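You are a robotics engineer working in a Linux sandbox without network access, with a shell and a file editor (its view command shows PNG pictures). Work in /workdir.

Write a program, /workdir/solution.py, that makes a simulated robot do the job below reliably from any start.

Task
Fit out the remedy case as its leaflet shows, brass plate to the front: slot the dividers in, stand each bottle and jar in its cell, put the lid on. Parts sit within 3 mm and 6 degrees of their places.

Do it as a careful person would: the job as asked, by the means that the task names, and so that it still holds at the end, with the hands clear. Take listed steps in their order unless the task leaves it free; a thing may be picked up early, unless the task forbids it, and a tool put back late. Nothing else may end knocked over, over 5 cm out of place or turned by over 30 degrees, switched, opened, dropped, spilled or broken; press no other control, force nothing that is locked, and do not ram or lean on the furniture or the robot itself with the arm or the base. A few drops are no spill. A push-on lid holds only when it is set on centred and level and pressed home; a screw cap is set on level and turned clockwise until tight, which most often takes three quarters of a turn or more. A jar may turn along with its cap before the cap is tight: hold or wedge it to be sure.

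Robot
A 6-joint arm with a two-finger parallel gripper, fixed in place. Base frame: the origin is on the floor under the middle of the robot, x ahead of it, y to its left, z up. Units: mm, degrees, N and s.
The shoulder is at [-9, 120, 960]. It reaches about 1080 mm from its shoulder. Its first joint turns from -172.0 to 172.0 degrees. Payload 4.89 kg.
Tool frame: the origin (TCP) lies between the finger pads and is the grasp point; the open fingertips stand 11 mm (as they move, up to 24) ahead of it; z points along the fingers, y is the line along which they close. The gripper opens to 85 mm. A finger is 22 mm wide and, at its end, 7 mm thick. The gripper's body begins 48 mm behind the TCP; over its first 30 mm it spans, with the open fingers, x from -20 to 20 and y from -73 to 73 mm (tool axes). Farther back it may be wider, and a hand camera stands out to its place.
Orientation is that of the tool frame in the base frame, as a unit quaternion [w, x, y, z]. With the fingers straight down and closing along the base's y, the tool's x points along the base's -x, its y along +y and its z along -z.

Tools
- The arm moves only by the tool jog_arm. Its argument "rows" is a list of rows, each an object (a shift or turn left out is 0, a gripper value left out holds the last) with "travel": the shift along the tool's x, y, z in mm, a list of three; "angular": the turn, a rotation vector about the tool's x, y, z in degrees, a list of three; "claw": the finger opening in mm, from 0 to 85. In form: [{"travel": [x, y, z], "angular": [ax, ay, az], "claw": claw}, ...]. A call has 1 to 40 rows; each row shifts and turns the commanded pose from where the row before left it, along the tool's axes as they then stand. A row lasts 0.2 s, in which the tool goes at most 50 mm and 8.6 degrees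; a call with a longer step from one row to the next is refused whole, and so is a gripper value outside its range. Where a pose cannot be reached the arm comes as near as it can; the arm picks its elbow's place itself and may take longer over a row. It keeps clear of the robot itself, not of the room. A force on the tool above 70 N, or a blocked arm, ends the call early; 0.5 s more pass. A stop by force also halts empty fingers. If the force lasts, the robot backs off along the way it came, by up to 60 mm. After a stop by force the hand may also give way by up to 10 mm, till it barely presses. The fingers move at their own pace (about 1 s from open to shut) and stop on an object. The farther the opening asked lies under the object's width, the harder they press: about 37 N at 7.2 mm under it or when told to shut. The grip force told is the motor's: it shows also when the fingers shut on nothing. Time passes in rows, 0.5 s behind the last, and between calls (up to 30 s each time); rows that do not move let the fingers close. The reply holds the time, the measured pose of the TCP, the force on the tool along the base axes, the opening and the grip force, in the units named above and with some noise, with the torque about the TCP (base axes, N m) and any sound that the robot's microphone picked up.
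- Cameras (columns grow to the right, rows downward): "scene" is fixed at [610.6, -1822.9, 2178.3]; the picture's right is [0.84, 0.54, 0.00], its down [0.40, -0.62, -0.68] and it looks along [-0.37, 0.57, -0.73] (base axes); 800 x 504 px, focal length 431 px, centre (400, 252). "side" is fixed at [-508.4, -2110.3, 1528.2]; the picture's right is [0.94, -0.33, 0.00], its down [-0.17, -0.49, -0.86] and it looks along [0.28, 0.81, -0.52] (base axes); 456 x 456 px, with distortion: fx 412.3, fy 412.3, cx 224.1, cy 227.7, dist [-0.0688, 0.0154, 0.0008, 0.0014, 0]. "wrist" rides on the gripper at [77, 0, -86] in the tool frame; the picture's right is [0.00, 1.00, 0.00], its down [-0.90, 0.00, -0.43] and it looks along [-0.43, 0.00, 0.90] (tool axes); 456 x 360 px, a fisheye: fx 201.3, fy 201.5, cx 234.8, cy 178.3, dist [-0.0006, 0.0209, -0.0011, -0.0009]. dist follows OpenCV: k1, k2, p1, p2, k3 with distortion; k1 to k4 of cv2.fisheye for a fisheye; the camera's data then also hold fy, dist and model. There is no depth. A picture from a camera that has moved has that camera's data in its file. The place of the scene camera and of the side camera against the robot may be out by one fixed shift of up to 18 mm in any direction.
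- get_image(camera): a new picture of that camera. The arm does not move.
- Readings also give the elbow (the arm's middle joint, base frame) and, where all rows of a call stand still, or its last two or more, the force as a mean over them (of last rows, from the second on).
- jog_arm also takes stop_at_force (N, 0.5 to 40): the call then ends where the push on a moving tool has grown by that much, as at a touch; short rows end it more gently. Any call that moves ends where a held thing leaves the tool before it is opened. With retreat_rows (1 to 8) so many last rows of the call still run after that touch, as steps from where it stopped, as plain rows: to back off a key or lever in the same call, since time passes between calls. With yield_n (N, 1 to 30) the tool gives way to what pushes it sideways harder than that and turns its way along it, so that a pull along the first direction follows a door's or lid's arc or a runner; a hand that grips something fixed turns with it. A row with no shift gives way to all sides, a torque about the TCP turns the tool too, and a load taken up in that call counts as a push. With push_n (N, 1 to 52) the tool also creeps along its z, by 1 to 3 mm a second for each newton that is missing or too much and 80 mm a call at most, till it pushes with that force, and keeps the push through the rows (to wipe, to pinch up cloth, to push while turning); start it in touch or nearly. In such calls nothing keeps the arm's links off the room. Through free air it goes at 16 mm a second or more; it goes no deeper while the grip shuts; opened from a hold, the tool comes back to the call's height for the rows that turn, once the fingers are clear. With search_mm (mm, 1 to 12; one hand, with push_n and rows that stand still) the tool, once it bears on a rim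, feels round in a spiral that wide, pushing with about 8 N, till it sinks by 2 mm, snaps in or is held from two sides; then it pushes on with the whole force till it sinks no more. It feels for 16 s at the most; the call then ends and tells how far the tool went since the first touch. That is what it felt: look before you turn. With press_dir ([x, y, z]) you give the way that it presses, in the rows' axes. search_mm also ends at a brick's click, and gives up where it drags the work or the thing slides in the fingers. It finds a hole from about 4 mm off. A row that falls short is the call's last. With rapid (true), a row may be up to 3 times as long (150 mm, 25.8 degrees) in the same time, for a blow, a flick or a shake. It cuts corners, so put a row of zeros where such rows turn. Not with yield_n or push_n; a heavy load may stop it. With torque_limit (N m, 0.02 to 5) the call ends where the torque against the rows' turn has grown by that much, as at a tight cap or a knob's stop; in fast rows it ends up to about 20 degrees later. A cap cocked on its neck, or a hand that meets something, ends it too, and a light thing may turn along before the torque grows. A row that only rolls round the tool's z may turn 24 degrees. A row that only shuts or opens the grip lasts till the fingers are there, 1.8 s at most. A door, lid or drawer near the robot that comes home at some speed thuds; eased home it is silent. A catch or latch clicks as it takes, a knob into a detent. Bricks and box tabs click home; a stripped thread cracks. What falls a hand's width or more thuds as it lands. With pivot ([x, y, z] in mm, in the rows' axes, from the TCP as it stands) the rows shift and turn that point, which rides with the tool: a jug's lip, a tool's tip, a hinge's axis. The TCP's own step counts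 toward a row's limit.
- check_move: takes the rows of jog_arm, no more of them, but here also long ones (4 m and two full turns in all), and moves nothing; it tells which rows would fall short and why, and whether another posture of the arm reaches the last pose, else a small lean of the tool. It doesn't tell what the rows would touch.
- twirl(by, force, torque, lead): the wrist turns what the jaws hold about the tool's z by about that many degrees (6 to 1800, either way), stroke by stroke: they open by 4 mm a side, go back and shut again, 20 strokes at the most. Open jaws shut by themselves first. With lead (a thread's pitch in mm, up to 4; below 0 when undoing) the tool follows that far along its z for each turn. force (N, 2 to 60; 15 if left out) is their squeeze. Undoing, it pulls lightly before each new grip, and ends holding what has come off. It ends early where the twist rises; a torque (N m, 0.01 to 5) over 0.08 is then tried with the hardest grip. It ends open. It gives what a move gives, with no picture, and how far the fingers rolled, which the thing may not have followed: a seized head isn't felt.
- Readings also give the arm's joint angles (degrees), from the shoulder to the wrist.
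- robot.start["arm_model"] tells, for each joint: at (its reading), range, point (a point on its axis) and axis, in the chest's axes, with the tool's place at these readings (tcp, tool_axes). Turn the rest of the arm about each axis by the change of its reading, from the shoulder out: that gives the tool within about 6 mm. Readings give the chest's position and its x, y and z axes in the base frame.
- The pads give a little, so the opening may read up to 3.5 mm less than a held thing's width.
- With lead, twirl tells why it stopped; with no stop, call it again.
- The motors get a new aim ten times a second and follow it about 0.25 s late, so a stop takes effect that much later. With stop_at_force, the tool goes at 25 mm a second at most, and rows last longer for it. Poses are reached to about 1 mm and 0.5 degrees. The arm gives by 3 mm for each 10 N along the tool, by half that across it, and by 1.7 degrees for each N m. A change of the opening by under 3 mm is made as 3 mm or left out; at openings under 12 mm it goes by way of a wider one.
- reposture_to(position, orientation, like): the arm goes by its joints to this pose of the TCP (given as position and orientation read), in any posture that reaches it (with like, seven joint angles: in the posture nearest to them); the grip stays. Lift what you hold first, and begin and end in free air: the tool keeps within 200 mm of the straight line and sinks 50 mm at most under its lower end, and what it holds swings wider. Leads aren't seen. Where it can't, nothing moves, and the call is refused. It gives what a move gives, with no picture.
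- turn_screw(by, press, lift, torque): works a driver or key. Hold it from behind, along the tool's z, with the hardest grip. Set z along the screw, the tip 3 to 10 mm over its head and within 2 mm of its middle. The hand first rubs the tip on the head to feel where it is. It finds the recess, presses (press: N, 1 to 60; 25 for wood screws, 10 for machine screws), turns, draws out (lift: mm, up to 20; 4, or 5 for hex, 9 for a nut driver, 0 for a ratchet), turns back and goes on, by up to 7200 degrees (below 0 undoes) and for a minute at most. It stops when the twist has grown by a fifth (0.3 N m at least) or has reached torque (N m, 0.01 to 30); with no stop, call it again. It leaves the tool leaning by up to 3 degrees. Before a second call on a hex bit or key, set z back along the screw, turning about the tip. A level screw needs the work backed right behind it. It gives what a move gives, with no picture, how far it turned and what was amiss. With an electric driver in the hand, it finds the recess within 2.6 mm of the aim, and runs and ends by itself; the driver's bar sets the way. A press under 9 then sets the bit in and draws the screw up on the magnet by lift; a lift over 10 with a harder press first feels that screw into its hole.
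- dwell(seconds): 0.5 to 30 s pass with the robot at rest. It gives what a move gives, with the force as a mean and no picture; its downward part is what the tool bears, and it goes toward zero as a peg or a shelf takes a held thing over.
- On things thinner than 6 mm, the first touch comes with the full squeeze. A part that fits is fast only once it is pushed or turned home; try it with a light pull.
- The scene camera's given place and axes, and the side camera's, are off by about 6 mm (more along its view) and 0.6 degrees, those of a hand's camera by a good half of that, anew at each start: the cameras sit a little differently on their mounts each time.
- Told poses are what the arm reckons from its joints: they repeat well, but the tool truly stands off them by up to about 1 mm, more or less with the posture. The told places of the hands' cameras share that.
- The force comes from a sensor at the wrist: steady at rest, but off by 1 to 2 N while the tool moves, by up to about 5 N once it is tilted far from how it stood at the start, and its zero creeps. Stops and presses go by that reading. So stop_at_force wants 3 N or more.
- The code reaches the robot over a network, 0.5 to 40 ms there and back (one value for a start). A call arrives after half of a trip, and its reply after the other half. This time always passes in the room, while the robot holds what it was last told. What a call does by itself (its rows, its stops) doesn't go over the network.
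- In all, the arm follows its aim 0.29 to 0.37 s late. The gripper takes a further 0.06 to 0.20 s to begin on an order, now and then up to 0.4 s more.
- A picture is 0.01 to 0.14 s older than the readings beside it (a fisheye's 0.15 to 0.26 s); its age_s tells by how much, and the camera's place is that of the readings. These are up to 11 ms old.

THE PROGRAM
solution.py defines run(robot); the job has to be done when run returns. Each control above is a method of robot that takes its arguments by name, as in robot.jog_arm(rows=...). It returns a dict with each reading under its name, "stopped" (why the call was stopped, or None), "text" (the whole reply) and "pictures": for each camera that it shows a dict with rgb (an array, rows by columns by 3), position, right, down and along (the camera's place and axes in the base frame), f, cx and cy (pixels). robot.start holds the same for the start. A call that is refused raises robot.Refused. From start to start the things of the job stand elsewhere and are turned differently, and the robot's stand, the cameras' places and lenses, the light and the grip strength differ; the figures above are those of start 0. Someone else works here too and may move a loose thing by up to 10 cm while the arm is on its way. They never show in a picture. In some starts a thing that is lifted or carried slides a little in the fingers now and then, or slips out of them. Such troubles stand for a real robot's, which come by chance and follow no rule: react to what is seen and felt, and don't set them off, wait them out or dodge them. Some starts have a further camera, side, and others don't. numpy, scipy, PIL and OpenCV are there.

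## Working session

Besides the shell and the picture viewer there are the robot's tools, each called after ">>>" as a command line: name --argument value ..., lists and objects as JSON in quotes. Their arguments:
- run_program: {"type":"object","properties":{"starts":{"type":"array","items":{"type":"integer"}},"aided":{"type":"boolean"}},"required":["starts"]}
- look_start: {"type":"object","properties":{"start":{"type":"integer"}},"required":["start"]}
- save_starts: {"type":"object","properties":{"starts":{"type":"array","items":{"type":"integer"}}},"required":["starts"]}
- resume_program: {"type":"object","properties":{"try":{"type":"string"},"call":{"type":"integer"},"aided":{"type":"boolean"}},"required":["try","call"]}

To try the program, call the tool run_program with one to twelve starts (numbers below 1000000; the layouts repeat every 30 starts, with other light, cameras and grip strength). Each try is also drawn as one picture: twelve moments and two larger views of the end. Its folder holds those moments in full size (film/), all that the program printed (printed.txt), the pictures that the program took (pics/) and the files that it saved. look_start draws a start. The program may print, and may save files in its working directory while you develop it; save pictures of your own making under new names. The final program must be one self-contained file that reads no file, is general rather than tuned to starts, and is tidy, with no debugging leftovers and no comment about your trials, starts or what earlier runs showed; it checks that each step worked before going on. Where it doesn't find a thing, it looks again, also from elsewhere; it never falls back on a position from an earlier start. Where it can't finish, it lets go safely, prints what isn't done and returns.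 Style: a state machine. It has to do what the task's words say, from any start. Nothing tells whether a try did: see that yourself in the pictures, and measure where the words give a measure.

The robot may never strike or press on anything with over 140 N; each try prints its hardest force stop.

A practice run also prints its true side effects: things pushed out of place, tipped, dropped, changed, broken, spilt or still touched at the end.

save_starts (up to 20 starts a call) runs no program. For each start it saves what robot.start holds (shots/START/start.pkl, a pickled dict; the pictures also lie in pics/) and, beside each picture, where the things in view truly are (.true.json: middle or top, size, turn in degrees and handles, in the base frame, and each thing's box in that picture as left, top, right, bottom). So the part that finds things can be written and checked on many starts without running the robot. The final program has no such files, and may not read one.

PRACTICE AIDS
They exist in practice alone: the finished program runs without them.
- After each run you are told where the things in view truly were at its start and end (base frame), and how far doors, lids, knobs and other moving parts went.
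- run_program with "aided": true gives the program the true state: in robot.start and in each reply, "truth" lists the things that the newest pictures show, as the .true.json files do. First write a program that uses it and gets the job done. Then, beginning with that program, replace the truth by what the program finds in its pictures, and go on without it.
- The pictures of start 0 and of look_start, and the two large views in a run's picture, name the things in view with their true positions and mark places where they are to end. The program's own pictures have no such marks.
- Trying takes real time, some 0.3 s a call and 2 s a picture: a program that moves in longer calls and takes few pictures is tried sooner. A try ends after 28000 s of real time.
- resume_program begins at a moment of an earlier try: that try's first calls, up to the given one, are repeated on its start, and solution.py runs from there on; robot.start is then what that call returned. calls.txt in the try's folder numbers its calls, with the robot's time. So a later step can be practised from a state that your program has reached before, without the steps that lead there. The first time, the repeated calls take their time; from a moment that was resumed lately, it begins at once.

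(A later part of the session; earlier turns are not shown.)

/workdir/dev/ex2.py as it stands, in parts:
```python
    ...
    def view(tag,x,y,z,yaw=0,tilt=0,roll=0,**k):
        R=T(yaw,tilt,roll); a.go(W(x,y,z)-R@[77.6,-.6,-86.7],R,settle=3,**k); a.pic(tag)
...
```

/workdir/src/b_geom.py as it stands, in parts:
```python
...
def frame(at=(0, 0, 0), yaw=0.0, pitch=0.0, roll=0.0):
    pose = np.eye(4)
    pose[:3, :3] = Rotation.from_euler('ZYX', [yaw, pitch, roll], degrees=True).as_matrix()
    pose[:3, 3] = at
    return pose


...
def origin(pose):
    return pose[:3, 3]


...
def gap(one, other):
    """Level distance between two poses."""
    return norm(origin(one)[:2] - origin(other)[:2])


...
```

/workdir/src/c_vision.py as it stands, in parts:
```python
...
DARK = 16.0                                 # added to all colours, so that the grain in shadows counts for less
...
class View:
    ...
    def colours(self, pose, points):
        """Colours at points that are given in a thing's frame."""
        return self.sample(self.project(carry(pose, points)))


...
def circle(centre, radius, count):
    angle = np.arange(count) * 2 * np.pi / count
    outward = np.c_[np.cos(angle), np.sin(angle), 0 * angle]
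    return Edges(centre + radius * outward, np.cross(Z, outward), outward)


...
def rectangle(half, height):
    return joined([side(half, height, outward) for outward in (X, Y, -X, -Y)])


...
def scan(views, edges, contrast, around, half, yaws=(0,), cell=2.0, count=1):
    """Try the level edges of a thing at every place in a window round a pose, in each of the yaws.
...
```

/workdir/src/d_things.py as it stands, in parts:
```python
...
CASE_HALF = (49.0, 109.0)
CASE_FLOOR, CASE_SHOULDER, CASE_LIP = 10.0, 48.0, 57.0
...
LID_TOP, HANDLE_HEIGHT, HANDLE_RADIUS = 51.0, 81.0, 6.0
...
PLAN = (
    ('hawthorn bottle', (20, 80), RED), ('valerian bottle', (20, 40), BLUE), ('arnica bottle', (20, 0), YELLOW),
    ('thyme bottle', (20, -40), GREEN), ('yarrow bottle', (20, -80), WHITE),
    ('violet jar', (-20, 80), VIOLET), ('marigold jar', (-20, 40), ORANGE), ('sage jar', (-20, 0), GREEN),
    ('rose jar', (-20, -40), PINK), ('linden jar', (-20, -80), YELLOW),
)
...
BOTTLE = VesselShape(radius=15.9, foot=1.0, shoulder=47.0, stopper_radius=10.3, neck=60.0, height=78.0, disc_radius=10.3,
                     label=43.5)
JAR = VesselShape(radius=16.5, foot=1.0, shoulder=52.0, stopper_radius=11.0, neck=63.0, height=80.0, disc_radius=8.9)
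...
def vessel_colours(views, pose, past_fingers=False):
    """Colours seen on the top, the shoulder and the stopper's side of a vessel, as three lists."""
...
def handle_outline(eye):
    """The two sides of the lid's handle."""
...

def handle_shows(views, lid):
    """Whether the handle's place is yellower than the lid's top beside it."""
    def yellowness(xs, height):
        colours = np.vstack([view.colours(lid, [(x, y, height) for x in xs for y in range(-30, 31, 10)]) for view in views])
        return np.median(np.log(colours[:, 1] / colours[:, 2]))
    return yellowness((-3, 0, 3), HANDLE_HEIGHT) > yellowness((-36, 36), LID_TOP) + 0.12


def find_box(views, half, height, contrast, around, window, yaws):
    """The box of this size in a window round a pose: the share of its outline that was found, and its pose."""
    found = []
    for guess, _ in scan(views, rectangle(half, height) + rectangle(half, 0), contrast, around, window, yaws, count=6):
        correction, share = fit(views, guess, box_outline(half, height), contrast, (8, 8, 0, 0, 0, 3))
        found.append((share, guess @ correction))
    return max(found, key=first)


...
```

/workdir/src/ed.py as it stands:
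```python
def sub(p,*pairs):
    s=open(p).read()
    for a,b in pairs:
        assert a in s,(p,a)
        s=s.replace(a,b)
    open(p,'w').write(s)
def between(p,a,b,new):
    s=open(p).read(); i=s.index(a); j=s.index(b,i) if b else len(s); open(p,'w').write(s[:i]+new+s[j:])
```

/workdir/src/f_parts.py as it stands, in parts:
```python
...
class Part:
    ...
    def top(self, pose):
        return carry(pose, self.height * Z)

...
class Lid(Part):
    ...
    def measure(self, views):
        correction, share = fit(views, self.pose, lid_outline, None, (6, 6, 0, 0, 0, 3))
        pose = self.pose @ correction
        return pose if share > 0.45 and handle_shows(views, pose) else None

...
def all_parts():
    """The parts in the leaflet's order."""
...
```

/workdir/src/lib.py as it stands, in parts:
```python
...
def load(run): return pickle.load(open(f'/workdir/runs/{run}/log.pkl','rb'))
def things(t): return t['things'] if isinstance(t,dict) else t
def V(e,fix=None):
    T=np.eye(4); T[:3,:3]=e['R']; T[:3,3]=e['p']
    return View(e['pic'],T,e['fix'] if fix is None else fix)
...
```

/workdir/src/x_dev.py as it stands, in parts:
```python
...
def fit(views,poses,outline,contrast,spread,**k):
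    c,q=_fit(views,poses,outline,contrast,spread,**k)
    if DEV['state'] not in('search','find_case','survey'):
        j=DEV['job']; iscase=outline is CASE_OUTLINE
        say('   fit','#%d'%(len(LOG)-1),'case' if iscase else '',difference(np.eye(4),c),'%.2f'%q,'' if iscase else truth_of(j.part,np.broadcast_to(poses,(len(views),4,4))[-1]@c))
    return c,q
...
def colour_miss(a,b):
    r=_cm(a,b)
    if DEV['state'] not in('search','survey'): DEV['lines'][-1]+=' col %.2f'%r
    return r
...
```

```bash
cd /workdir/src; cat lib.py; cat x_dev.py; python t_wb1.py; ls ../dev/sv_* | wc -l; cat ../runs/030_start197/dev.txt | tail -60
```

```text
import pickle,glob,time,os
for f in sorted(glob.glob('/workdir/src/[a-g]_*.py')): exec(compile(open(f).read(),f,'exec'))
np.set_printoptions(precision=2,suppress=True,linewidth=200)
STARTS=(0,1,3,5,6,7,8,9,10,11,13)
def load(run): return pickle.load(open(f'/workdir/runs/{run}/log.pkl','rb'))
def things(t): return t['things'] if isinstance(t,dict) else t
def V(e,fix=None):
    T=np.eye(4); T[:3,:3]=e['R']; T[:3,3]=e['p']
    return View(e['pic'],T,e['fix'] if fix is None else fix)
def casepose(e): return frame(e['note'][0],e['note'][1])
def save(name,rgb): cv2.imwrite(f'/workdir/v/{name}.png',np.ascontiguousarray(np.clip(rgb,0,255).astype(np.uint8)[...,::-1]))
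def grid(ims,cols):
    ims=list(ims); h=max(i.shape[0] for i in ims); w=max(i.shape[1] for i in ims)
    ims=[np.pad(i,((0,h-i.shape[0]),(0,w-i.shape[1]),(0,0))) for i in ims]
    while len(ims)%cols: ims.append(ims[0]*0)
    return np.vstack([np.hstack(ims[i:i+cols]) for i in range(0,len(ims),cols)])
def draw(v,pose,outline,k=3,box=None,text=None):
    e=outline(carry(inv(pose),origin(v.pose))) if callable(outline) else outline
    uv=v.project(carry(pose,e.points))
    im=cv2.resize(v.rgb-16,None,fx=k,fy=k,interpolation=cv2.INTER_CUBIC)
    for p in uv: cv2.circle(im,tuple(np.rint((p+.5)*k-.5).astype(int).tolist()),1,(0,255,255),-1)
    if box:
        c=(uv.min(0)+uv.max(0))/2; x0,y0=np.maximum(0,(c-np.array(box)/2)*k).astype(int); im=im[y0:y0+int(box[1]*k),x0:x0+int(box[0]*k)].copy()
    im=np.clip(im,0,255).astype(np.uint8)
    if text: cv2.putText(im,text,(3,14),0,0.45,(255,255,0),1)
    return im
def drop(i): return pickle.load(open(f'/workdir/dev/drop{i}.pkl','rb'))
import functools
@functools.lru_cache(2)
def hunts(run):
    """Replays: one entry for each hunt state of a run."""
    L=load(run); S=[s for s in pickle.load(open(f'/workdir/runs/{run}/snap.pkl','rb')) if s['state']=='hunt']; out=[]; rec=[]; i=0
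    while i<len(L):
        e=L[i]
        if e['tag'].startswith('record'): rec=L[i:i+4]; i+=4; continue
        same=lambda a,b: norm((a['p']-b['p'])[:2])<4 and abs(a['R']-b['R']).max()<0.03
        if e['tag'].startswith('hunt') and same(e,rec[0]):
            j=i+4
            while j<len(L) and L[j]['tag'].startswith('hunt') and not same(L[j],rec[0]): j+=1
            j=i+min((j-i)//4*4,12)
            s=S[len(out)]; out.append(dict(run=run,i=i,name=e['tag'][5:],snap=s,case=s['job']['case'],record=rec,after=L[i:i+4],closes=[L[k:k+4] for k in range(i+4,j,4)])); i=j
        else: i+=1
    return out
def scene(d):
    S=d['snap']; case=d['case']; parts=all_parts(); n=[p.name for p in parts].index(d['name'])
    parts[0].rack.pose,parts[4].rack.pose=S['racks']
    for p,q in zip(parts,S['parts']): p.pose=q['pose']; p.done=q['done']; p.setbacks=q['setbacks']
    others=[p for k,p in enumerate(parts) if (k>n or p.done) and k!=n and p.pose is not None]
    return parts[n],[p.pose for p in others],Ground.round_case(case,parts[:5],others)
def true_err(P,h,es):
    ts=[t for e in es for t in things(e['truth']) if ('short' if h<50 else 'long') in t['name']]
    t=min(ts,key=lambda t:norm(carry(P,20*Z)-t['centre'])); z=block(P,(h,1.5),40)[:,2]
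    return np.r_[carry(P,20*Z)-t['centre'],z.min()-t['foot_top_z'][0],z.max()-t['foot_top_z'][1]]

# ---- dev harness
import pickle, time
np.set_printoptions(precision=1, suppress=True, linewidth=200)
LAST={}; LOG=[]; DEV={'job':None,'state':'','truth':None,'lines':[]}
def say(*a): DEV['lines'].append(' '.join(str(x) for x in a))
def _things(t): return (t['things'] if isinstance(t,dict) else t) or []
def _picture(self):
    d=self.robot.get_image(camera='wrist'); j=DEV['job']; DEV['truth']=d.get('truth')
    LOG.append(dict(tag=DEV['state']+' '+j.part.name,p=self.pose[:3,3],R=self.pose[:3,:3],pic=d['pictures']['wrist'],opening=self.opening,truth=d.get('truth'),fix=self.correction,case=j.case,held=j.held,part=j.part.pose))
    for t in _things(d.get('truth')):
        if 'short div' in t['name']: continue
        old=LAST.get(t['name']); LAST[t['name']]=np.array(t['centre'])
        if old is not None and norm(old-t['centre'])>9 and not (j.part.name.split()[0] in t['name'] and DEV['state'] not in('locate','search')): say('  ! MOVED',t['name'],old,LAST[t['name']]-old)
    return View(d['pictures']['wrist'],self.pose,self.correction)
Arm.picture=_picture
_note=Arm.note
def _n(self,reply): _note(self,reply); DEV['reply']=reply
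Arm.note=_n
_move=Arm.move
def _m(self,*way,**k):
    try: r=_move(self,*way,**k)
    except Trouble as e:
        j=DEV['job']; say('  !',type(e).__name__,'t',DEV['reply']['clock'],'in',DEV['state'],'from pick',(self.pose[:3,3]-(j.part.pose@j.grip)[:3,3]) if j.part.pose is not None and j.grip is not None else '',str(e)[:60]); raise
    if k.get('touch') and not r and DEV['state'] in('insert','regrip','press') and (norm(DEV['reply']['ft_force'])>4 or norm(self.pose[:3,3]-way[-1][:3,3])>2): say('   NOTOUCH',k.get('touch'),self.pose[:3,3]-way[-1][:3,3],np.array(DEV['reply']['ft_force']))
    if r: say('   touch',k.get('touch'),'short of aim',(self.pose[:3,3]-way[-1][:3,3]),'F',np.array(DEV['reply']['ft_force']))
    return r
Arm.move=_m
def truth_of(part,pose):
    if DEV['truth'] is None or pose is None: return ''
    key=part.name.split()[0]; c=carry(pose,part.height/2*Z)
    ts=[t for t in _things(DEV['truth']) if key in t['name']]
    if not ts: return 'unseen'
    t=min(ts,key=lambda t:norm(np.array(t['centre'])-c))
    return f"true {(np.array(t['centre'])-c)@pose[:3,:3]} tilt {t['tilt']}"
_fit=fit
def fit(views,poses,outline,contrast,spread,**k):
    c,q=_fit(views,poses,outline,contrast,spread,**k)
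    if DEV['state'] not in('search','find_case','survey'):
        j=DEV['job']; iscase=outline is CASE_OUTLINE
        say('   fit','#%d'%(len(LOG)-1),'case' if iscase else '',difference(np.eye(4),c),'%.2f'%q,'' if iscase else truth_of(j.part,np.broadcast_to(poses,(len(views),4,4))[-1]@c))
    return c,q
_cm=colour_miss
def colour_miss(a,b):
    r=_cm(a,b)
    if DEV['state'] not in('search','survey'): DEV['lines'][-1]+=' col %.2f'%r
    return r
_rf=Rim.find
def _rim(self,views,guess):
    q,p=_rf(self,views,guess); say('   rim %.2f'%q,difference(DEV['job'].case,p)[[0,1,5]]); return q,p
Rim.find=_rim
_ease=Arm.ease
def _e(self,f):
    a=self.aim; p=(self.force-f)@self.pose[:3,:3]; _ease(self,f)
    if abs(p).max()>1.2: say('   ease',p,'moved %.1f'%difference(a,self.aim)[1],(self.force-f)@self.pose[:3,:3])
Arm.ease=_e
_refine=Hunt.refine
def _r(self,*v):
    q,p=_refine(self,*v); say('   refine #%d %.2f'%(len(LOG)-4,q),truth_of(self.part,p)); return q,p
Hunt.refine=_r
_pm=plan_move
def plan_move(arm,*a,**k):
    r=_pm(arm,*a,**k)
    if r:
        pose,hold,s=r; c=inv(DEV['job'].case)@s
        say('   plan w',hold.width,hold.opening,'at',np.rint(carry(hold.tool,tip(hold.opening)*Z)),'cost %.1f lean %.0f %.0f twist %.0f %.0f'%(hold.cost,lean(pose@hold.tool),lean(s@hold.tool),twist(pose@hold.tool),twist(s@hold.tool)),'to',np.rint(carry(c,20*Z)),'up %.1f'%c[2,2])
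    return r
SNAP=[]
def _plain(o): return {k:v for k,v in vars(o).items() if v is None or isinstance(v,(int,float,np.ndarray,bool,np.bool_,np.floating))}
def snap(j,name):
    SNAP.append(dict(state=name,clock=DEV['reply']['clock'],job=_plain(j),arm=_plain(j.arm),n=j.parts.index(j.part),parts=[_plain(p) for p in j.parts],racks=[j.parts[0].rack.pose,j.parts[4].rack.pose],rim=None if j.rim is None else j.rim.pattern))
def restore(j,s):
    vars(j).update(s['job']); a=dict(s['arm']); a.pop('pose'); a.pop('opening'); vars(j.arm).update(a); j.part=j.parts[s['n']]
    if norm(difference(j.arm.aim,j.arm.pose))>2: j.arm.aim=j.arm.pose
    for p,d in zip(j.parts,s['parts']): vars(p).update({k:v for k,v in d.items() if k in('pose','home','done','setbacks')})
    j.parts[0].rack.pose,j.parts[4].rack.pose=s['racks']
    j.rim=Rim.__new__(Rim); j.rim.flatten=lambda *a: s['rim']; Rim.__init__(j.rim,None,None); del j.rim.flatten
_at=Job.after_trouble
def _a(self,state,t): say('  ! trouble',str(t)[:120]); return _at(self,state,t)
Job.after_trouble=_a
RESUME=None
def _wrap(name):
    f=getattr(Job,name)
    def g(self):
        DEV['job']=self; DEV['state']=name; say(name,self.part.name,'t',DEV['reply']['clock']); snap(self,name)
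        r=f(self)
        if name=='find_case': say('  case',self.case[:3,3],heading(self.case),self.arm.correction)
        if name in('search','survey'): say('  ',' '.join(p.name[:5]+truth_of(p,p.pose)[4:].split('tilt')[0].replace('  ',' ') for p in self.parts if p.pose is not None and not p.done and (name=='survey' or type(p) is type(self.part))))
        if name in('locate','approach'): say('   grip',self.grip[:3,3],'tilt %.0f'%np.degrees(np.arccos(-self.grip[2,2])))
        if name=='verify' and self.part.name in('linden jar','lid') and DEV['truth']: say('  FINAL',' | '.join(p.name[:5]+truth_of(p,self.case@p.goal)[4:].replace('  ',' ') for p in self.parts if p.done))
        if name=='hunt' and self.part.pose is not None: say('   found',np.rint(carry(inv(self.case)@self.part.pose,self.part.middle)),'normal %.0f up %.0f'%tuple(np.degrees(np.arccos(np.clip([abs(self.part.pose[2,1]),self.part.pose[2,2]],-1,1)))),truth_of(self.part,self.part.pose))
        if name=='fetch': say('   opening',self.arm.opening)
        if name=='insert': say('   gap %.1f'%self.seat_gap)
        return r
    setattr(Job,name,g)
for _s in [n for n in 'find_case survey record approach start_over search locate pick insert draw_out regrip release verify put_down give_up press take_out hunt fetch slide postpone'.split()]:
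    if hasattr(Job,_s): _wrap(_s)
def run(robot):
    try:
        j=Job(robot); DEV['job']=j
        if RESUME: RESUME(j)
        j.run()
    finally:
        pickle.dump(LOG,open('log.pkl','wb')); pickle.dump(SNAP,open('snap.pkl','wb')); open('dev.txt','w').write('\n'.join(DEV['lines'])+'\n')
48
nominal [[ 0.89 -0.23  0.28 -0.27  0.13  0.41  0.69 -0.27  0.49  0.28]
 [ 0.56 -0.46  1.26  0.46  0.19 -0.28  1.22  0.46  0.19  1.26]]
dots mean [[ 0.89 -0.14  0.3  -0.2   0.16  0.38  0.61 -0.16  0.52  0.3 ]
 [ 0.62 -0.35  1.17  0.53  0.25 -0.13  0.95  0.48  0.29  1.06]]
tops mean [[ 0.85 -0.14  0.21 -0.2   0.08  0.43  0.64 -0.23  0.54  0.14]
 [ 0.57 -0.37  1.02  0.5   0.14 -0.23  1.15  0.51  0.23  0.84]]
tops sd [[0.1  0.06 0.06 0.07 0.05 0.06 0.09 0.05 0.06 0.09]
 [0.07 0.09 0.17 0.07 0.04 0.07 0.16 0.07 0.07 0.27]]
dots mean [0.03 0.  ] [0.04 0.07] [array([0.06, 0.09]), array([0.05, 0.07]), array([0.06, 0.08])]
dots median [0. 0.] [0.04 0.07] [array([0.06, 0.09]), array([0.05, 0.07]), array([0.06, 0.08])]
mat [0.19 0.35] [0.05 0.06] [array([0.07, 0.09]), array([0.06, 0.08]), array([0.06, 0.08])]
white dot [0.16 0.25] [0.05 0.07] [array([0.07, 0.1 ]), array([0.05, 0.08]), array([0.06, 0.09])]
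own dot [0.06 0.09] none [array([0.07, 0.11]), array([0.05, 0.08]), array([0.06, 0.08])]
/workdir/dev/sv_157.pkl [-0.11 -0.  ] [0.   0.15] [0.17 0.17] 270.47385
/workdir/dev/sv_193.pkl [0.07 0.07] [0.23 0.39] [-0.02 -0.02] 202.19632
/workdir/dev/sv_194.pkl [0.07 0.1 ] [0.24 0.4 ] [0.12 0.14] 267.1607
/workdir/dev/sv_197.pkl [0.09 0.13] [0.26 0.5 ] [0.13 0.18] 240.82855
/workdir/dev/sv_199.pkl [0.19 0.16] [0.35 0.51] [0.21 0.23] 239.20128
60
insert linden jar t 1357.3
   fit #299  [-0.1  0.6 -0.5  0.5  0.6  0. ] 0.51 true [0.2 0.2 1.2] tilt 1
   touch 5.0 short of aim [ 0.2  0.1 11.7] F [ 0.2 -0.6  0.6]
   gap -0.3
release linden jar t 1368.4
verify linden jar t 1370.9
   fit #301 case [ 0.3  0.1  0.   0.   0.  -0.1] 0.90 
   rim 0.79 [ 0.3  0.  -0.1]
   rim 0.79 [ 0.2  0.  -0.1]
   fit #301  [-0.5  0.1  0.6  0.   0.   0. ] 0.60 true [ 0.4  0.3 -0.3] tilt 0
  FINAL short [0.7 1. 0.3] tilt 0 | short [-0.4 0.4 0.3] tilt 0 | short [0.7 0.6 0.3] tilt 0 | short [ 0.6 -0.  0.3] tilt 0 | long  [-0.5 0.1 0.3] tilt 0 | hawth [-1.8 -0.1 0.3] tilt 0 | valer [0.3 0.3 0.3] tilt 0 | arnic [1.3 0.9 0.3] tilt 0 | thyme [ 1.2 -0.4 0.3] tilt 0 | yarro [0.4 1.4 0.3] tilt 0 | viole [1. 0.6 0.3] tilt 0 | marig [-0.  0.4 0.3] tilt 0 | sage  [ 0.9 -0.1 0.3] tilt 0 | rose  [-0.  0.8 0.3] tilt 0 | linde [-0.1 0.4 0.3] tilt 0
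locate lid t 1375.0
   fit #302  [ 0.5 -0.4  0.   0.   0.   0.4] 0.73 true [0.1 0.8 0.8] tilt 0
  ! trouble it is not where it was
search lid t 1378.3
   lid [0.6 0.3 0.8] 
locate lid t 1391.8
   fit #309  [ 0.9 -0.6  0.   0.   0.   0.2] 0.74 true [-0.2  0.8  0.8] tilt 0
  ! trouble it is not where it was
search lid t 1396.1
  ! trouble it is not to be seen
search lid t 1436.4
  ! trouble it is not to be seen
search lid t 1480.1
  ! trouble it is not to be seen
search lid t 1522.5
  ! trouble it is not to be seen
search lid t 1565.9
  ! trouble it is not to be seen
search lid t 1610.5
   lid [0.4 0.4 0.8] 
locate lid t 1619.2
   fit #403  [ 0.1 -0.1  0.   0.   0.   0.5] 0.83 true [0.3 0.5 0.8] tilt 0
  ! trouble it is not where it was
search lid t 1623.6
   lid [0.2 0.2 0.8] 
locate lid t 1631.0
   fit #407  [-0.1 -0.   0.   0.   0.   0.4] 0.80 true [0.3 0.2 0.8] tilt 0
  ! trouble it is not where it was
search lid t 1635.4
   lid [0.7 0.4 0.8] 
locate lid t 1642.8
   fit #411  [ 0.5 -0.5  0.   0.   0.   0.4] 0.84 true [0.2 0.9 0.8] tilt 0
  ! trouble it is not where it was
search lid t 1647.2
   lid [0.4 0.5 0.8] 
locate lid t 1654.6
   fit #415  [ 0.4 -0.4  0.   0.   0.   0.4] 0.76 true [-0.1  0.9  0.8] tilt 0
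   fit #416  [-0.5  0.3  0.   0.   0.  -0.3] 0.88 true [0.4 0.6 0.8] tilt 0
   fit #416  [ 0.2 -0.1  0.   0.   0.   0.1] 0.78 true [0.3 0.7 0.8] tilt 0
   grip [ 0.  0. 87.] tilt 0
pick lid t 1661.7
insert lid t 1672.4
   fit #417  [-0.7 -0.2  0.7  0.3  0.3 -0. ] 0.95 true [ 0.8  0.8 -0.1] tilt 0
   touch 10.0 short of aim [ 0.2  0.3 12.2] F [ 0.2 -1.1 -1. ]
   gap 0.2
release lid t 1685.4
verify lid t 1687.7
   fit #419  [-0.1  1.   0.   0.1  0.5  0. ] 0.82 true [1.  0.5 0.8] tilt 0
  FINAL short [0.7 1. 0.3] tilt 0 | short [-0.4 0.4 0.3] tilt 0 | short [0.7 0.6 0.3] tilt 0 | short [ 0.6 -0.  0.3] tilt 0 | long  [-0.5 0.1 0.3] tilt 0 | hawth [-1.8 -0.1 0.3] tilt 0 | valer [0.3 0.3 0.3] tilt 0 | arnic [1.3 0.9 0.3] tilt 0 | thyme [ 1.2 -0.4 0.3] tilt 0 | yarro [0.4 1.4 0.3] tilt 0 | viole [1. 0.6 0.3] tilt 0 | marig [-0.  0.4 0.3] tilt 0 | sage  [ 0.9 -0.1 0.3] tilt 0 | rose  [-0.  0.8 0.3] tilt 0 | linde [-0.1 0.4 0.3] tilt 0 | lid [1.3 1.4 0.8] tilt 0
```

```bash
cd /workdir/src; cat sh2.py; python sh2.py 030_start197:302,309,403,415,416,305
```

```text
import sys
exec(open('lib.py').read())
ims=[]
for a in sys.argv[1:]:
    run,ks=a.split(':'); L=load(run)
    for k in map(int,ks.split(',')):
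        im=L[k]['pic']['rgb'][:290].copy(); cv2.putText(im,'%s %d %s'%(run[-3:],k,L[k]['tag']),(3,14),0,0.45,(0,0,255),1); ims.append(im)
save('a',grid(ims,min(3,len(ims))))
```

View /workdir/v/a.png

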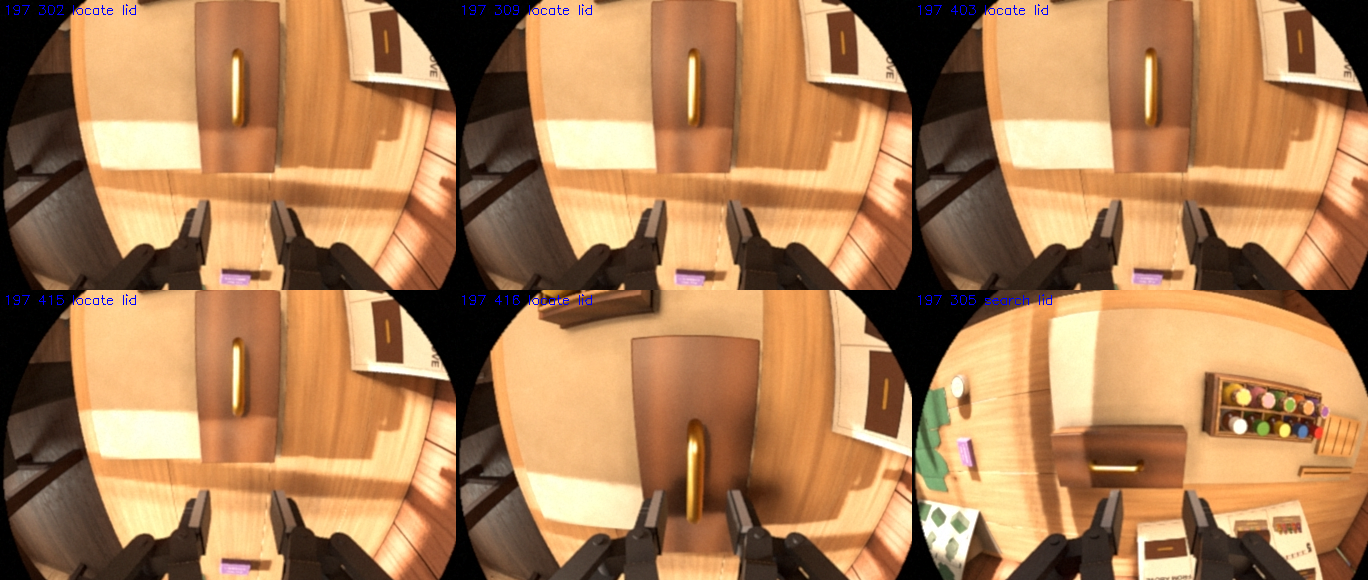

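```bash
cd /workdir/src; cat t_wb0.py; cat > t_l3.py <<'E'
exec(open('lib.py').read())
R=[]
edges = rectangle(CASE_HALF, LID_TOP) + rectangle(CASE_HALF, 0) + handle_outline(1000 * Z)
def cols(views,lid):
    xs=np.arange(-5,5.1,1.25)
    return (np.array([v.colours(lid,[[(x,y,HANDLE_HEIGHT) for x in xs] for y in range(-30,31,10)]) for v in views]),
            np.array([v.colours(lid,[[(x,y,LID_TOP) for x in (-36,36)] for y in range(-30,31,10)]) for v in views]))
for f in sorted(glob.glob('/workdir/dev/sv_*.pkl')):
    d=pickle.load(open(f,'rb')); L=d['L']; case=d['case']
    if len(L)!=24: continue
    t=[t for k,t in d['T'].items() if 'lid' in k and 'slid' not in k][0]
    views=[V(e) for e in L[9:12]]; best=None
    for vs,(x,y) in ((views,(90,-255)),([V(e) for e in L[15:18]],(-80,260))):
      for guess,_ in scan(vs,edges,None,case@frame((x,y,0)),(120,120),range(-90,90,3),count=8):
        c,s=fit(vs,guess,lid_outline,None,(8,8,0,0,0,3)); P=guess@c
        err=norm(P[:2,3]-t['centre'][:2]); R.append((f[16:-4],'s',err,s,*cols(vs,P)))
        if err<4: best=P
    for e in d['loc']:
        if 'lid' in e['tag'] and e['part'] is not None:
            v=V(e); c,s=fit([v],e['part'],lid_outline,None,(6,6,0,0,0,3)); P=e['part']@c
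            ts=[t for t in things(e['truth']) if 'lid' in t['name']]
            R.append((f[16:-4],'l',norm(P[:2,3]-ts[0]['centre'][:2]) if ts else 99,s,*cols([v],P)))
            for k in range(4):
                r=np.random.default_rng(len(R)); a=r.uniform(0,6.28); G=e['part']@frame(r.uniform(25,90)*np.array([np.cos(a),np.sin(a),0]),r.normal(0,3))
                c,s=fit([v],G,lid_outline,None,(6,6,0,0,0,3)); P=G@c
                R.append((f[16:-4],'m',norm(P[:2,3]-ts[0]['centre'][:2]) if ts else 99,s,*cols([v],P)))
pickle.dump(R,open('/workdir/dev/lidc.pkl','wb'))
E
time python t_l3.py
```

```text
exec(open('lib.py').read())
seen={}; 
for f in sorted(glob.glob('/workdir/runs/0[123]*/log.pkl')):
    run=f.split('/')[3]
    if int(run[:3])>=16: seen[run.split('start')[1]]=run
out=[]
for s,run in seen.items():
    L=load(run)
    if not L[0]['tag'].startswith('find_case') or not L[0]['truth']: continue
    n=[i for i,e in enumerate(L) if not e['tag'].startswith(('find_case','survey'))][0]
    T={t['name']:t for e in L[:n] for t in things(e['truth'])}
    loc=[e for e in L if e['tag'].startswith('locate')]
    pickle.dump(dict(run=run,L=L[:n],T=T,loc=loc,case=L[n]['case'],fix=L[n]['fix']),open(f'/workdir/dev/sv_{s}.pkl','wb')); out.append((s,n))
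print(len(out),out)
real	1m44.154s
user	2m30.619s
sys	0m1.356s
```

```bash
cd /workdir/src; cat > t_l4.py <<'E'
exec(open('lib.py').read())
R=pickle.load(open('/workdir/dev/lidc.pkl','rb'))
gb=lambda c:np.log(c[...,1]/c[...,2]); gr=lambda c:np.log(c[...,1]/c[...,0])
S={'old':lambda h,t:np.median(gb(h[:,:,2:7:2]))-np.median(gb(t)),
 'gb75':lambda h,t:np.percentile(gb(h),75)-np.median(gb(t)),
 'gbmax':lambda h,t:np.median(gb(h).max(2))-np.median(gb(t)),
 'gr':lambda h,t:np.median(gr(h))-np.median(gr(t)),
 'sum':lambda h,t:np.median(gr(h)+gb(h))-np.median(gr(t)+gb(t)),
 'summax':lambda h,t:np.median((gr(h)+gb(h)).max(2))-np.median(gr(t)+gb(t)),
 'sum75':lambda h,t:np.percentile(gr(h)+gb(h),75)-np.median(gr(t)+gb(t)),
 }
true=[r for r in R if r[2]<4 and r[3]>0.4]; false=[r for r in R if r[2]>6 and r[3]>0.35]
print(len(true),len(false),'true shares',np.sort([r[3] for r in true])[:12],'false',np.sort([r[3] for r in false])[-12:])
for n,f in S.items():
    print(n,np.sort([f(r[4],r[5]) for r in true])[:10],np.sort([f(r[4],r[5]) for r in false])[-16:])
for r in sorted(false,key=lambda r:-r[3])[:30]: print(r[0],r[1],'%.0f %.2f'%r[2:4],np.array([f(r[4],r[5]) for f in S.values()]))
E
python t_l4.py
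```

```text
140 173 true shares [0.52 0.53 0.57 0.57 0.57 0.59 0.61 0.61 0.62 0.62 0.62 0.62] false [0.5  0.51 0.51 0.51 0.51 0.51 0.51 0.53 0.53 0.53 0.56 0.57]
old [0.09 0.1  0.11 0.11 0.11 0.12 0.17 0.18 0.21 0.23] [0.18 0.2  0.21 0.24 0.24 0.27 0.29 0.3  0.32 0.34 0.36 0.37 0.38 0.45 0.56 0.58]
gb75 [0.33 0.34 0.34 0.38 0.38 0.38 0.39 0.39 0.39 0.39] [0.44 0.44 0.44 0.45 0.47 0.47 0.47 0.48 0.48 0.48 0.49 0.56 0.58 0.66 0.67 0.7 ]
gbmax [0.41 0.42 0.43 0.44 0.46 0.49 0.5  0.54 0.55 0.56] [0.66 0.67 0.67 0.68 0.72 0.72 0.74 0.75 0.75 0.75 0.76 0.78 0.78 0.79 0.79 0.83]
gr [-0.12 -0.08 -0.07 -0.06 -0.06 -0.06 -0.05 -0.05 -0.04 -0.03] [0.05 0.05 0.05 0.06 0.06 0.06 0.07 0.07 0.08 0.08 0.08 0.09 0.09 0.1  0.11 0.18]
sum [0.28 0.3  0.32 0.32 0.32 0.32 0.33 0.34 0.34 0.34] [0.29 0.29 0.31 0.31 0.32 0.33 0.33 0.36 0.36 0.38 0.38 0.38 0.4  0.41 0.47 0.52]
summax [0.49 0.51 0.52 0.52 0.52 0.53 0.53 0.53 0.54 0.55] [0.6  0.6  0.6  0.6  0.62 0.62 0.62 0.62 0.65 0.65 0.67 0.69 0.7  0.71 0.72 0.79]
sum75 [0.4  0.45 0.45 0.46 0.46 0.46 0.46 0.46 0.47 0.47] [0.48 0.48 0.48 0.49 0.49 0.49 0.49 0.5  0.5  0.51 0.52 0.53 0.54 0.54 0.56 0.58]
194 m 25 0.57 [0.1  0.4  0.74 0.03 0.33 0.67 0.43]
102 m 19 0.56 [0.2  0.44 0.75 0.03 0.33 0.69 0.45]
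183 m 59 0.53 [-0.04 -0.02 -0.02 -0.09 -0.14 -0.1  -0.12]
104 s 13 0.53 [ 0.03  0.05  0.1  -0.05 -0.    0.05  0.01]
188 s 13 0.53 [ 0.02  0.04  0.09 -0.01 -0.01  0.06  0.01]
188 s 40 0.51 [-0.06  0.   -0.05 -0.07 -0.06 -0.03 -0.03]
94 m 47 0.51 [-0.02  0.29 -0.01  0.02 -0.    0.02  0.37]
106 s 26 0.51 [-0.02  0.02  0.06 -0.05 -0.05 -0.   -0.02]
183 s 41 0.51 [-0.    0.01  0.02 -0.06 -0.07 -0.05 -0.02]
182 m 17 0.51 [ 0.58  0.66  0.78 -0.06  0.52  0.65  0.58]
160 m 23 0.51 [ 0.05  0.06  0.08 -0.06 -0.02  0.01 -0.01]
150 s 10 0.50 [ 0.06  0.11  0.21 -0.02  0.05  0.2   0.09]
158 s 39 0.49 [-0.02  0.02  0.02 -0.01 -0.04  0.   -0.01]
160 s 39 0.49 [ 0.03  0.09  0.13 -0.11  0.    0.05  0.03]
107 s 11 0.49 [ 0.02  0.05  0.14 -0.02 -0.    0.11  0.02]
153 m 28 0.49 [ 0.34  0.48  0.75 -0.01  0.38  0.71  0.5 ]
194 s 27 0.49 [-0.03  0.01  0.03 -0.07 -0.04  0.01 -0.02]
184 m 20 0.48 [ 0.56  0.7   0.78 -0.04  0.47  0.72  0.56]
197 m 28 0.48 [-0.03  0.38  0.72  0.04  0.17  0.6   0.37]
164 s 40 0.48 [-0.02 -0.01 -0.    0.   -0.08 -0.05 -0.03]
95 s 40 0.48 [-0.05 -0.03 -0.03  0.   -0.08 -0.05 -0.04]
155 s 41 0.47 [-0.05 -0.01 -0.04  0.   -0.05 -0.01  0.01]
165 s 39 0.47 [-0.03  0.   -0.   -0.03 -0.07 -0.03 -0.01]
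105 s 39 0.47 [-0.    0.01  0.01 -0.03 -0.06 -0.01 -0.01]
98 s 39 0.47 [-0.01  0.01  0.01 -0.01 -0.07 -0.05 -0.03]
109 s 25 0.47 [ 0.37  0.48  0.62 -0.02  0.36  0.6   0.49]
182 s 27 0.47 [-0.03 -0.    0.05 -0.09 -0.03 -0.   -0.02]
90 s 13 0.46 [ 0.02  0.06  0.18 -0.01 -0.01  0.13  0.02]
92 s 473 0.46 [ 0.14  0.17  0.17 -0.06  0.03  0.05  0.06]
158 s 39 0.46 [-0.02  0.02  0.02 -0.02 -0.04  0.   -0.01]
```

```bash
cd /workdir/src; cat >> t_l4.py <<'E'
for k in 'slm': print(k,[(r[0],round(r[3],2)) for r in sorted([r for r in R if r[2]<4 and r[1]==k],key=lambda r:r[3])[:12]], sum(r[1]==k and r[2]<4 for r in R))
print(set(r[0] for r in R)-set(r[0] for r in R if r[1]=='s' and r[2]<4))
E
python t_l4.py | tail -4
```

```text
s [('168', np.float64(0.52)), ('100', np.float64(0.53)), ('92', np.float64(0.57)), ('154', np.float64(0.57)), ('108', np.float64(0.57)), ('184', np.float64(0.59)), ('95', np.float64(0.61)), ('157', np.float64(0.61)), ('168', np.float64(0.62)), ('93', np.float64(0.62)), ('151', np.float64(0.62)), ('92', np.float64(0.62))] 85
l [('150', np.float64(0.62)), ('155', np.float64(0.63)), ('159', np.float64(0.66)), ('193', np.float64(0.7)), ('188', np.float64(0.71)), ('184', np.float64(0.72)), ('155', np.float64(0.73)), ('159', np.float64(0.73)), ('194', np.float64(0.73)), ('197', np.float64(0.73)), ('186', np.float64(0.74)), ('197', np.float64(0.74))] 55
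m [] 0
set()
```

```bash
cd /workdir/src; python - <<'E'
from ed import *
between('d_things.py','def handle_shows','def find_box','''def handle_shows(views, lid):
    """Whether the handle's place has more green in it than the lid's top. Brass has, and so has its glare."""
    def green(xs, height):
        points = [(x, y, height) for x in xs for y in range(-30, 31, 10)]
        return np.log([view.colours(lid, points) for view in views]) @ (-1, 2, -1)
    return np.percentile(green(range(-5, 6), HANDLE_HEIGHT), 75) > np.median(green((-36, 36), LID_TOP)) + 0.2


''')
sub('f_parts.py',("share > 0.45 and handle_shows","share > 0.5 and handle_shows"))
E
cat > t_wb2.py <<'E'
exec(open('lib.py').read())
R={}
for f in sorted(glob.glob('/workdir/dev/sv_*.pkl')):
    d=pickle.load(open(f,'rb')); L=d['L']; case=d['case']
    if len(L)!=24: continue
    cal=[V(e,d['fix']) for e in L[1:7]]
    dots=np.array([v.colours(case,[(*c,CASE_FLOOR) for _,c,_ in PLAN]) for v in cal])
    found=[]
    for (x,y),es in (((-60,-255),L[12:15]),((-70,260),L[15:18])):
        views=[V(e) for e in es]; T={t['name']:t for e in es for t in things(e['truth'])}
        for guess,_ in scan(views,circle(79.5*Z,10.2,24),None,case@frame((x,y,0)),(135,170),cell=1.5,count=16):
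            c,share=max((fit(views,guess,s.outline,None,(5,5,0,0,0,0)) for s in (BOTTLE,JAR)),key=lambda e:e[1]); P=guess@c
            if np.all(abs(origin(inv(case)@P)[:2])<CASE_HALF): continue
            who=[i for i,(n,*_) in enumerate(PLAN) for k,t in T.items() if n.split()[0] in k and norm(P[:2,3]-t['centre'][:2])<6]
            found.append((P,share,vessel_colours(views,P),who[0] if who else -1))
    loc=[]
    for e in d['loc']:
        i=[i for i,(n,*_) in enumerate(PLAN) if n in e['tag']]
        if i and e['part'] is not None:
            v=V(e); s=BOTTLE if i[0]<5 else JAR; c,share=fit([v],e['part'],s.outline,None,(6,6,0,0,0,0),past_fingers=True); P=e['part']@c
            if any(PLAN[i[0]][0].split()[0] in t['name'] and norm(P[:2,3]-t['centre'][:2])<4 for t in things(e['truth'])): loc.append((share,vessel_colours([v],P,True),i[0]))
    R[f[16:-4]]=dict(dots=dots,found=found,loc=loc)
pickle.dump(R,open('/workdir/dev/wb2.pkl','wb'))
E
time python t_wb2.py; grep -l . ../runs/*start157/dev.txt
```

```text
../runs/027_start157/dev.txt
../runs/028_start157/dev.txt
real	3m18.185s
user	6m23.953s
sys	0m0.839s
```

```bash
cd /workdir/src; cat > t_wb3.py <<'E'
exec(open('lib.py').read())
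R=pickle.load(open('/workdir/dev/wb2.pkl','rb')); parts=all_parts()[5:15]
nom=np.log(np.array([c for *_,c in PLAN])+DARK)
def g_none(d): return np.ones(3)
def g_all(d): return np.exp(np.median(nom-np.log(d),0).mean(0))
def g_uns(d):
    w=d.max(-1)<255; return np.exp((nom-np.log(d))[w].sum(0)/(w.sum()+5))
def g_uns0(d):
    w=d.max(-1,keepdims=True)<255; return np.exp(np.mean(w*(nom-np.log(d)),(0,1)))
def g_grey(d): return np.exp(nom).sum(0)/np.median(d,0).sum(0)
def test(name,g,mode):
    out=[];lo=[]
    for s,r in R.items():
        G=g(r['dots']); G=G/{'min':G.min(),'mean':G.mean(),'keep':G.mean()}[mode]
        def bal(cs):
            if mode=='keep': return [np.where(c.max(-1,keepdims=True)>250,c,np.minimum(c*G,250)) for c in cs]
            return [np.minimum(c*G,255+DARK) for c in cs]
        found=[(np.array([colour_miss(bal(cs),p.colours)+0.5*max(0,0.55-share) for p in parts]),P,w) for P,share,cs,w in r['found']]
        D=[]
        for e in sorted(found,key=lambda e:e[0].min()):
            if all(gap(e[1],o[1])>25 for o in D): D.append(e)
        C=np.minimum([e[0] for e in D]+[np.ones(10)]*10,0.2); who=[e[2] for e in D]+[-2]*10
        a,b=linear_sum_assignment(C); tot=C[a,b].sum()
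        for i,j in zip(a,b):
            C2=C.copy(); C2[i,j]=1; m=C2[linear_sum_assignment(C2)].sum()-tot
            t=[e[0][j] for e in D if e[2]==j]
            out.append((m if who[i]==j else -m-1e-3,s,PLAN[j][0][:4],t[0] if t else 9,'wrong' if who[i]!=j and C[i,j]<0.2 else ''))
        lo+=[(colour_miss(bal(cs),parts[i].colours),s,PLAN[i][0][:4]) for _,cs,i in r['loc']]
    out.sort(); lo.sort(reverse=True)
    print(name,mode,'mean margin %.3f cost %.3f'%(np.mean([o[0] for o in out]),np.median([o[3] for o in out])),' | '.join('%.2f %s %s %.2f%s'%o for o in out[:10])); print('     loc',' | '.join('%.2f %s %s'%o for o in lo[:6]))
if __name__=='__main__':
  test('none',g_none,'min')
  for n,g in (('all',g_all),('uns',g_uns),('uns0',g_uns0),('grey',g_grey)):
    for m in ('min','keep'): test(n,g,m)
E
python t_wb3.py; python sh2.py 028_start157:1,13,16 030_start199:1,13,16
```

```text
none min mean margin 0.105 cost 0.086 -0.04 199 rose 0.26wrong | -0.01 197 rose 0.20wrong | -0.00 157 sage 0.25 | -0.00 199 viol 0.24 | -0.00 91 lind 0.22 | -0.00 91 rose 0.23 | -0.00 197 viol 0.15 | 0.00 150 rose 0.21 | 0.00 154 lind 0.21 | 0.00 157 rose 0.23
     loc 0.33 163 thym | 0.30 163 thym | 0.30 184 mari | 0.28 199 hawt | 0.25 199 thym | 0.24 188 mari
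all min mean margin 0.111 cost 0.081 -0.01 157 rose 0.27wrong | -0.00 157 lind 0.21 | -0.00 157 sage 0.30 | -0.00 157 vale 0.23 | -0.00 157 viol 0.21 | -0.00 91 rose 0.23 | 0.00 104 rose 0.20 | 0.00 150 rose 0.20 | 0.00 157 thym 0.24 | 0.00 159 rose 0.22
     loc 0.33 163 thym | 0.32 188 mari | 0.31 184 mari | 0.30 163 thym | 0.27 157 vale | 0.26 163 thym
all keep mean margin 0.112 cost 0.079 -0.02 157 rose 0.27wrong | -0.00 157 lind 0.21 | -0.00 157 sage 0.30 | -0.00 157 vale 0.23 | -0.00 157 viol 0.21 | -0.00 91 lind 0.21 | -0.00 91 rose 0.23 | 0.00 104 rose 0.21 | 0.00 150 rose 0.20 | 0.00 154 lind 0.23
     loc 0.32 163 thym | 0.32 188 mari | 0.30 184 mari | 0.30 163 thym | 0.27 157 vale | 0.26 163 thym
uns min mean margin 0.119 cost 0.074 0.00 159 rose 0.21 | 0.00 186 rose 0.23 | 0.00 90 rose 0.21 | 0.00 91 rose 0.23 | 0.00 150 rose 0.20 | 0.01 104 rose 0.19 | 0.01 151 rose 0.19 | 0.02 154 lind 0.18 | 0.02 109 rose 0.18 | 0.03 184 arni 0.12
     loc 0.34 163 thym | 0.31 184 mari | 0.31 188 mari | 0.30 163 thym | 0.25 163 thym | 0.22 193 viol
uns keep mean margin 0.119 cost 0.073 -0.00 91 lind 0.22 | -0.00 91 rose 0.23 | 0.00 154 lind 0.23 | 0.00 159 rose 0.20 | 0.00 163 mari 0.21 | 0.00 186 rose 0.23 | 0.00 90 rose 0.21 | 0.00 186 lind 0.20 | 0.00 150 rose 0.20 | 0.00 104 rose 0.20
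     loc 0.32 163 thym | 0.31 188 mari | 0.30 184 mari | 0.30 163 thym | 0.25 163 thym | 0.22 193 viol
uns0 min mean margin 0.118 cost 0.075 0.00 157 sage 0.20 | 0.00 159 rose 0.21 | 0.00 186 rose 0.23 | 0.00 90 rose 0.21 | 0.00 91 rose 0.23 | 0.00 150 rose 0.20 | 0.01 104 rose 0.19 | 0.01 157 rose 0.19 | 0.01 151 rose 0.19 | 0.02 157 lind 0.18
     loc 0.34 163 thym | 0.31 188 mari | 0.31 184 mari | 0.30 163 thym | 0.25 163 thym | 0.23 193 viol
uns0 keep mean margin 0.118 cost 0.074 -0.00 91 lind 0.22 | -0.00 91 rose 0.23 | 0.00 154 lind 0.23 | 0.00 157 sage 0.21 | 0.00 159 rose 0.20 | 0.00 163 mari 0.21 | 0.00 186 rose 0.23 | 0.00 90 rose 0.21 | 0.00 186 lind 0.20 | 0.00 150 rose 0.20
     loc 0.32 163 thym | 0.31 188 mari | 0.30 184 mari | 0.30 163 thym | 0.25 163 thym | 0.23 193 viol
grey min mean margin 0.117 cost 0.073 -0.01 157 arni 0.18wrong | -0.00 157 rose 0.29wrong | -0.00 157 lind 0.21 | -0.00 157 mari 0.20 | -0.00 157 thym 0.27 | -0.00 157 vale 0.26 | -0.00 157 viol 0.24 | 0.00 157 sage 0.32 | 0.00 159 rose 0.20 | 0.00 186 rose 0.23
     loc 0.33 163 thym | 0.32 188 mari | 0.31 184 mari | 0.31 157 vale | 0.30 163 thym | 0.26 157 sage
grey keep mean margin 0.116 cost 0.073 -0.00 157 rose 0.29wrong | -0.00 157 lind 0.22 | -0.00 157 sage 0.32 | -0.00 157 thym 0.26 | -0.00 157 vale 0.26 | -0.00 157 viol 0.24 | -0.00 91 lind 0.22 | -0.00 91 rose 0.23 | 0.00 104 rose 0.20 | 0.00 154 lind 0.24
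     loc 0.32 163 thym | 0.32 188 mari | 0.31 157 vale | 0.30 184 mari | 0.30 163 thym | 0.26 157 sage
```

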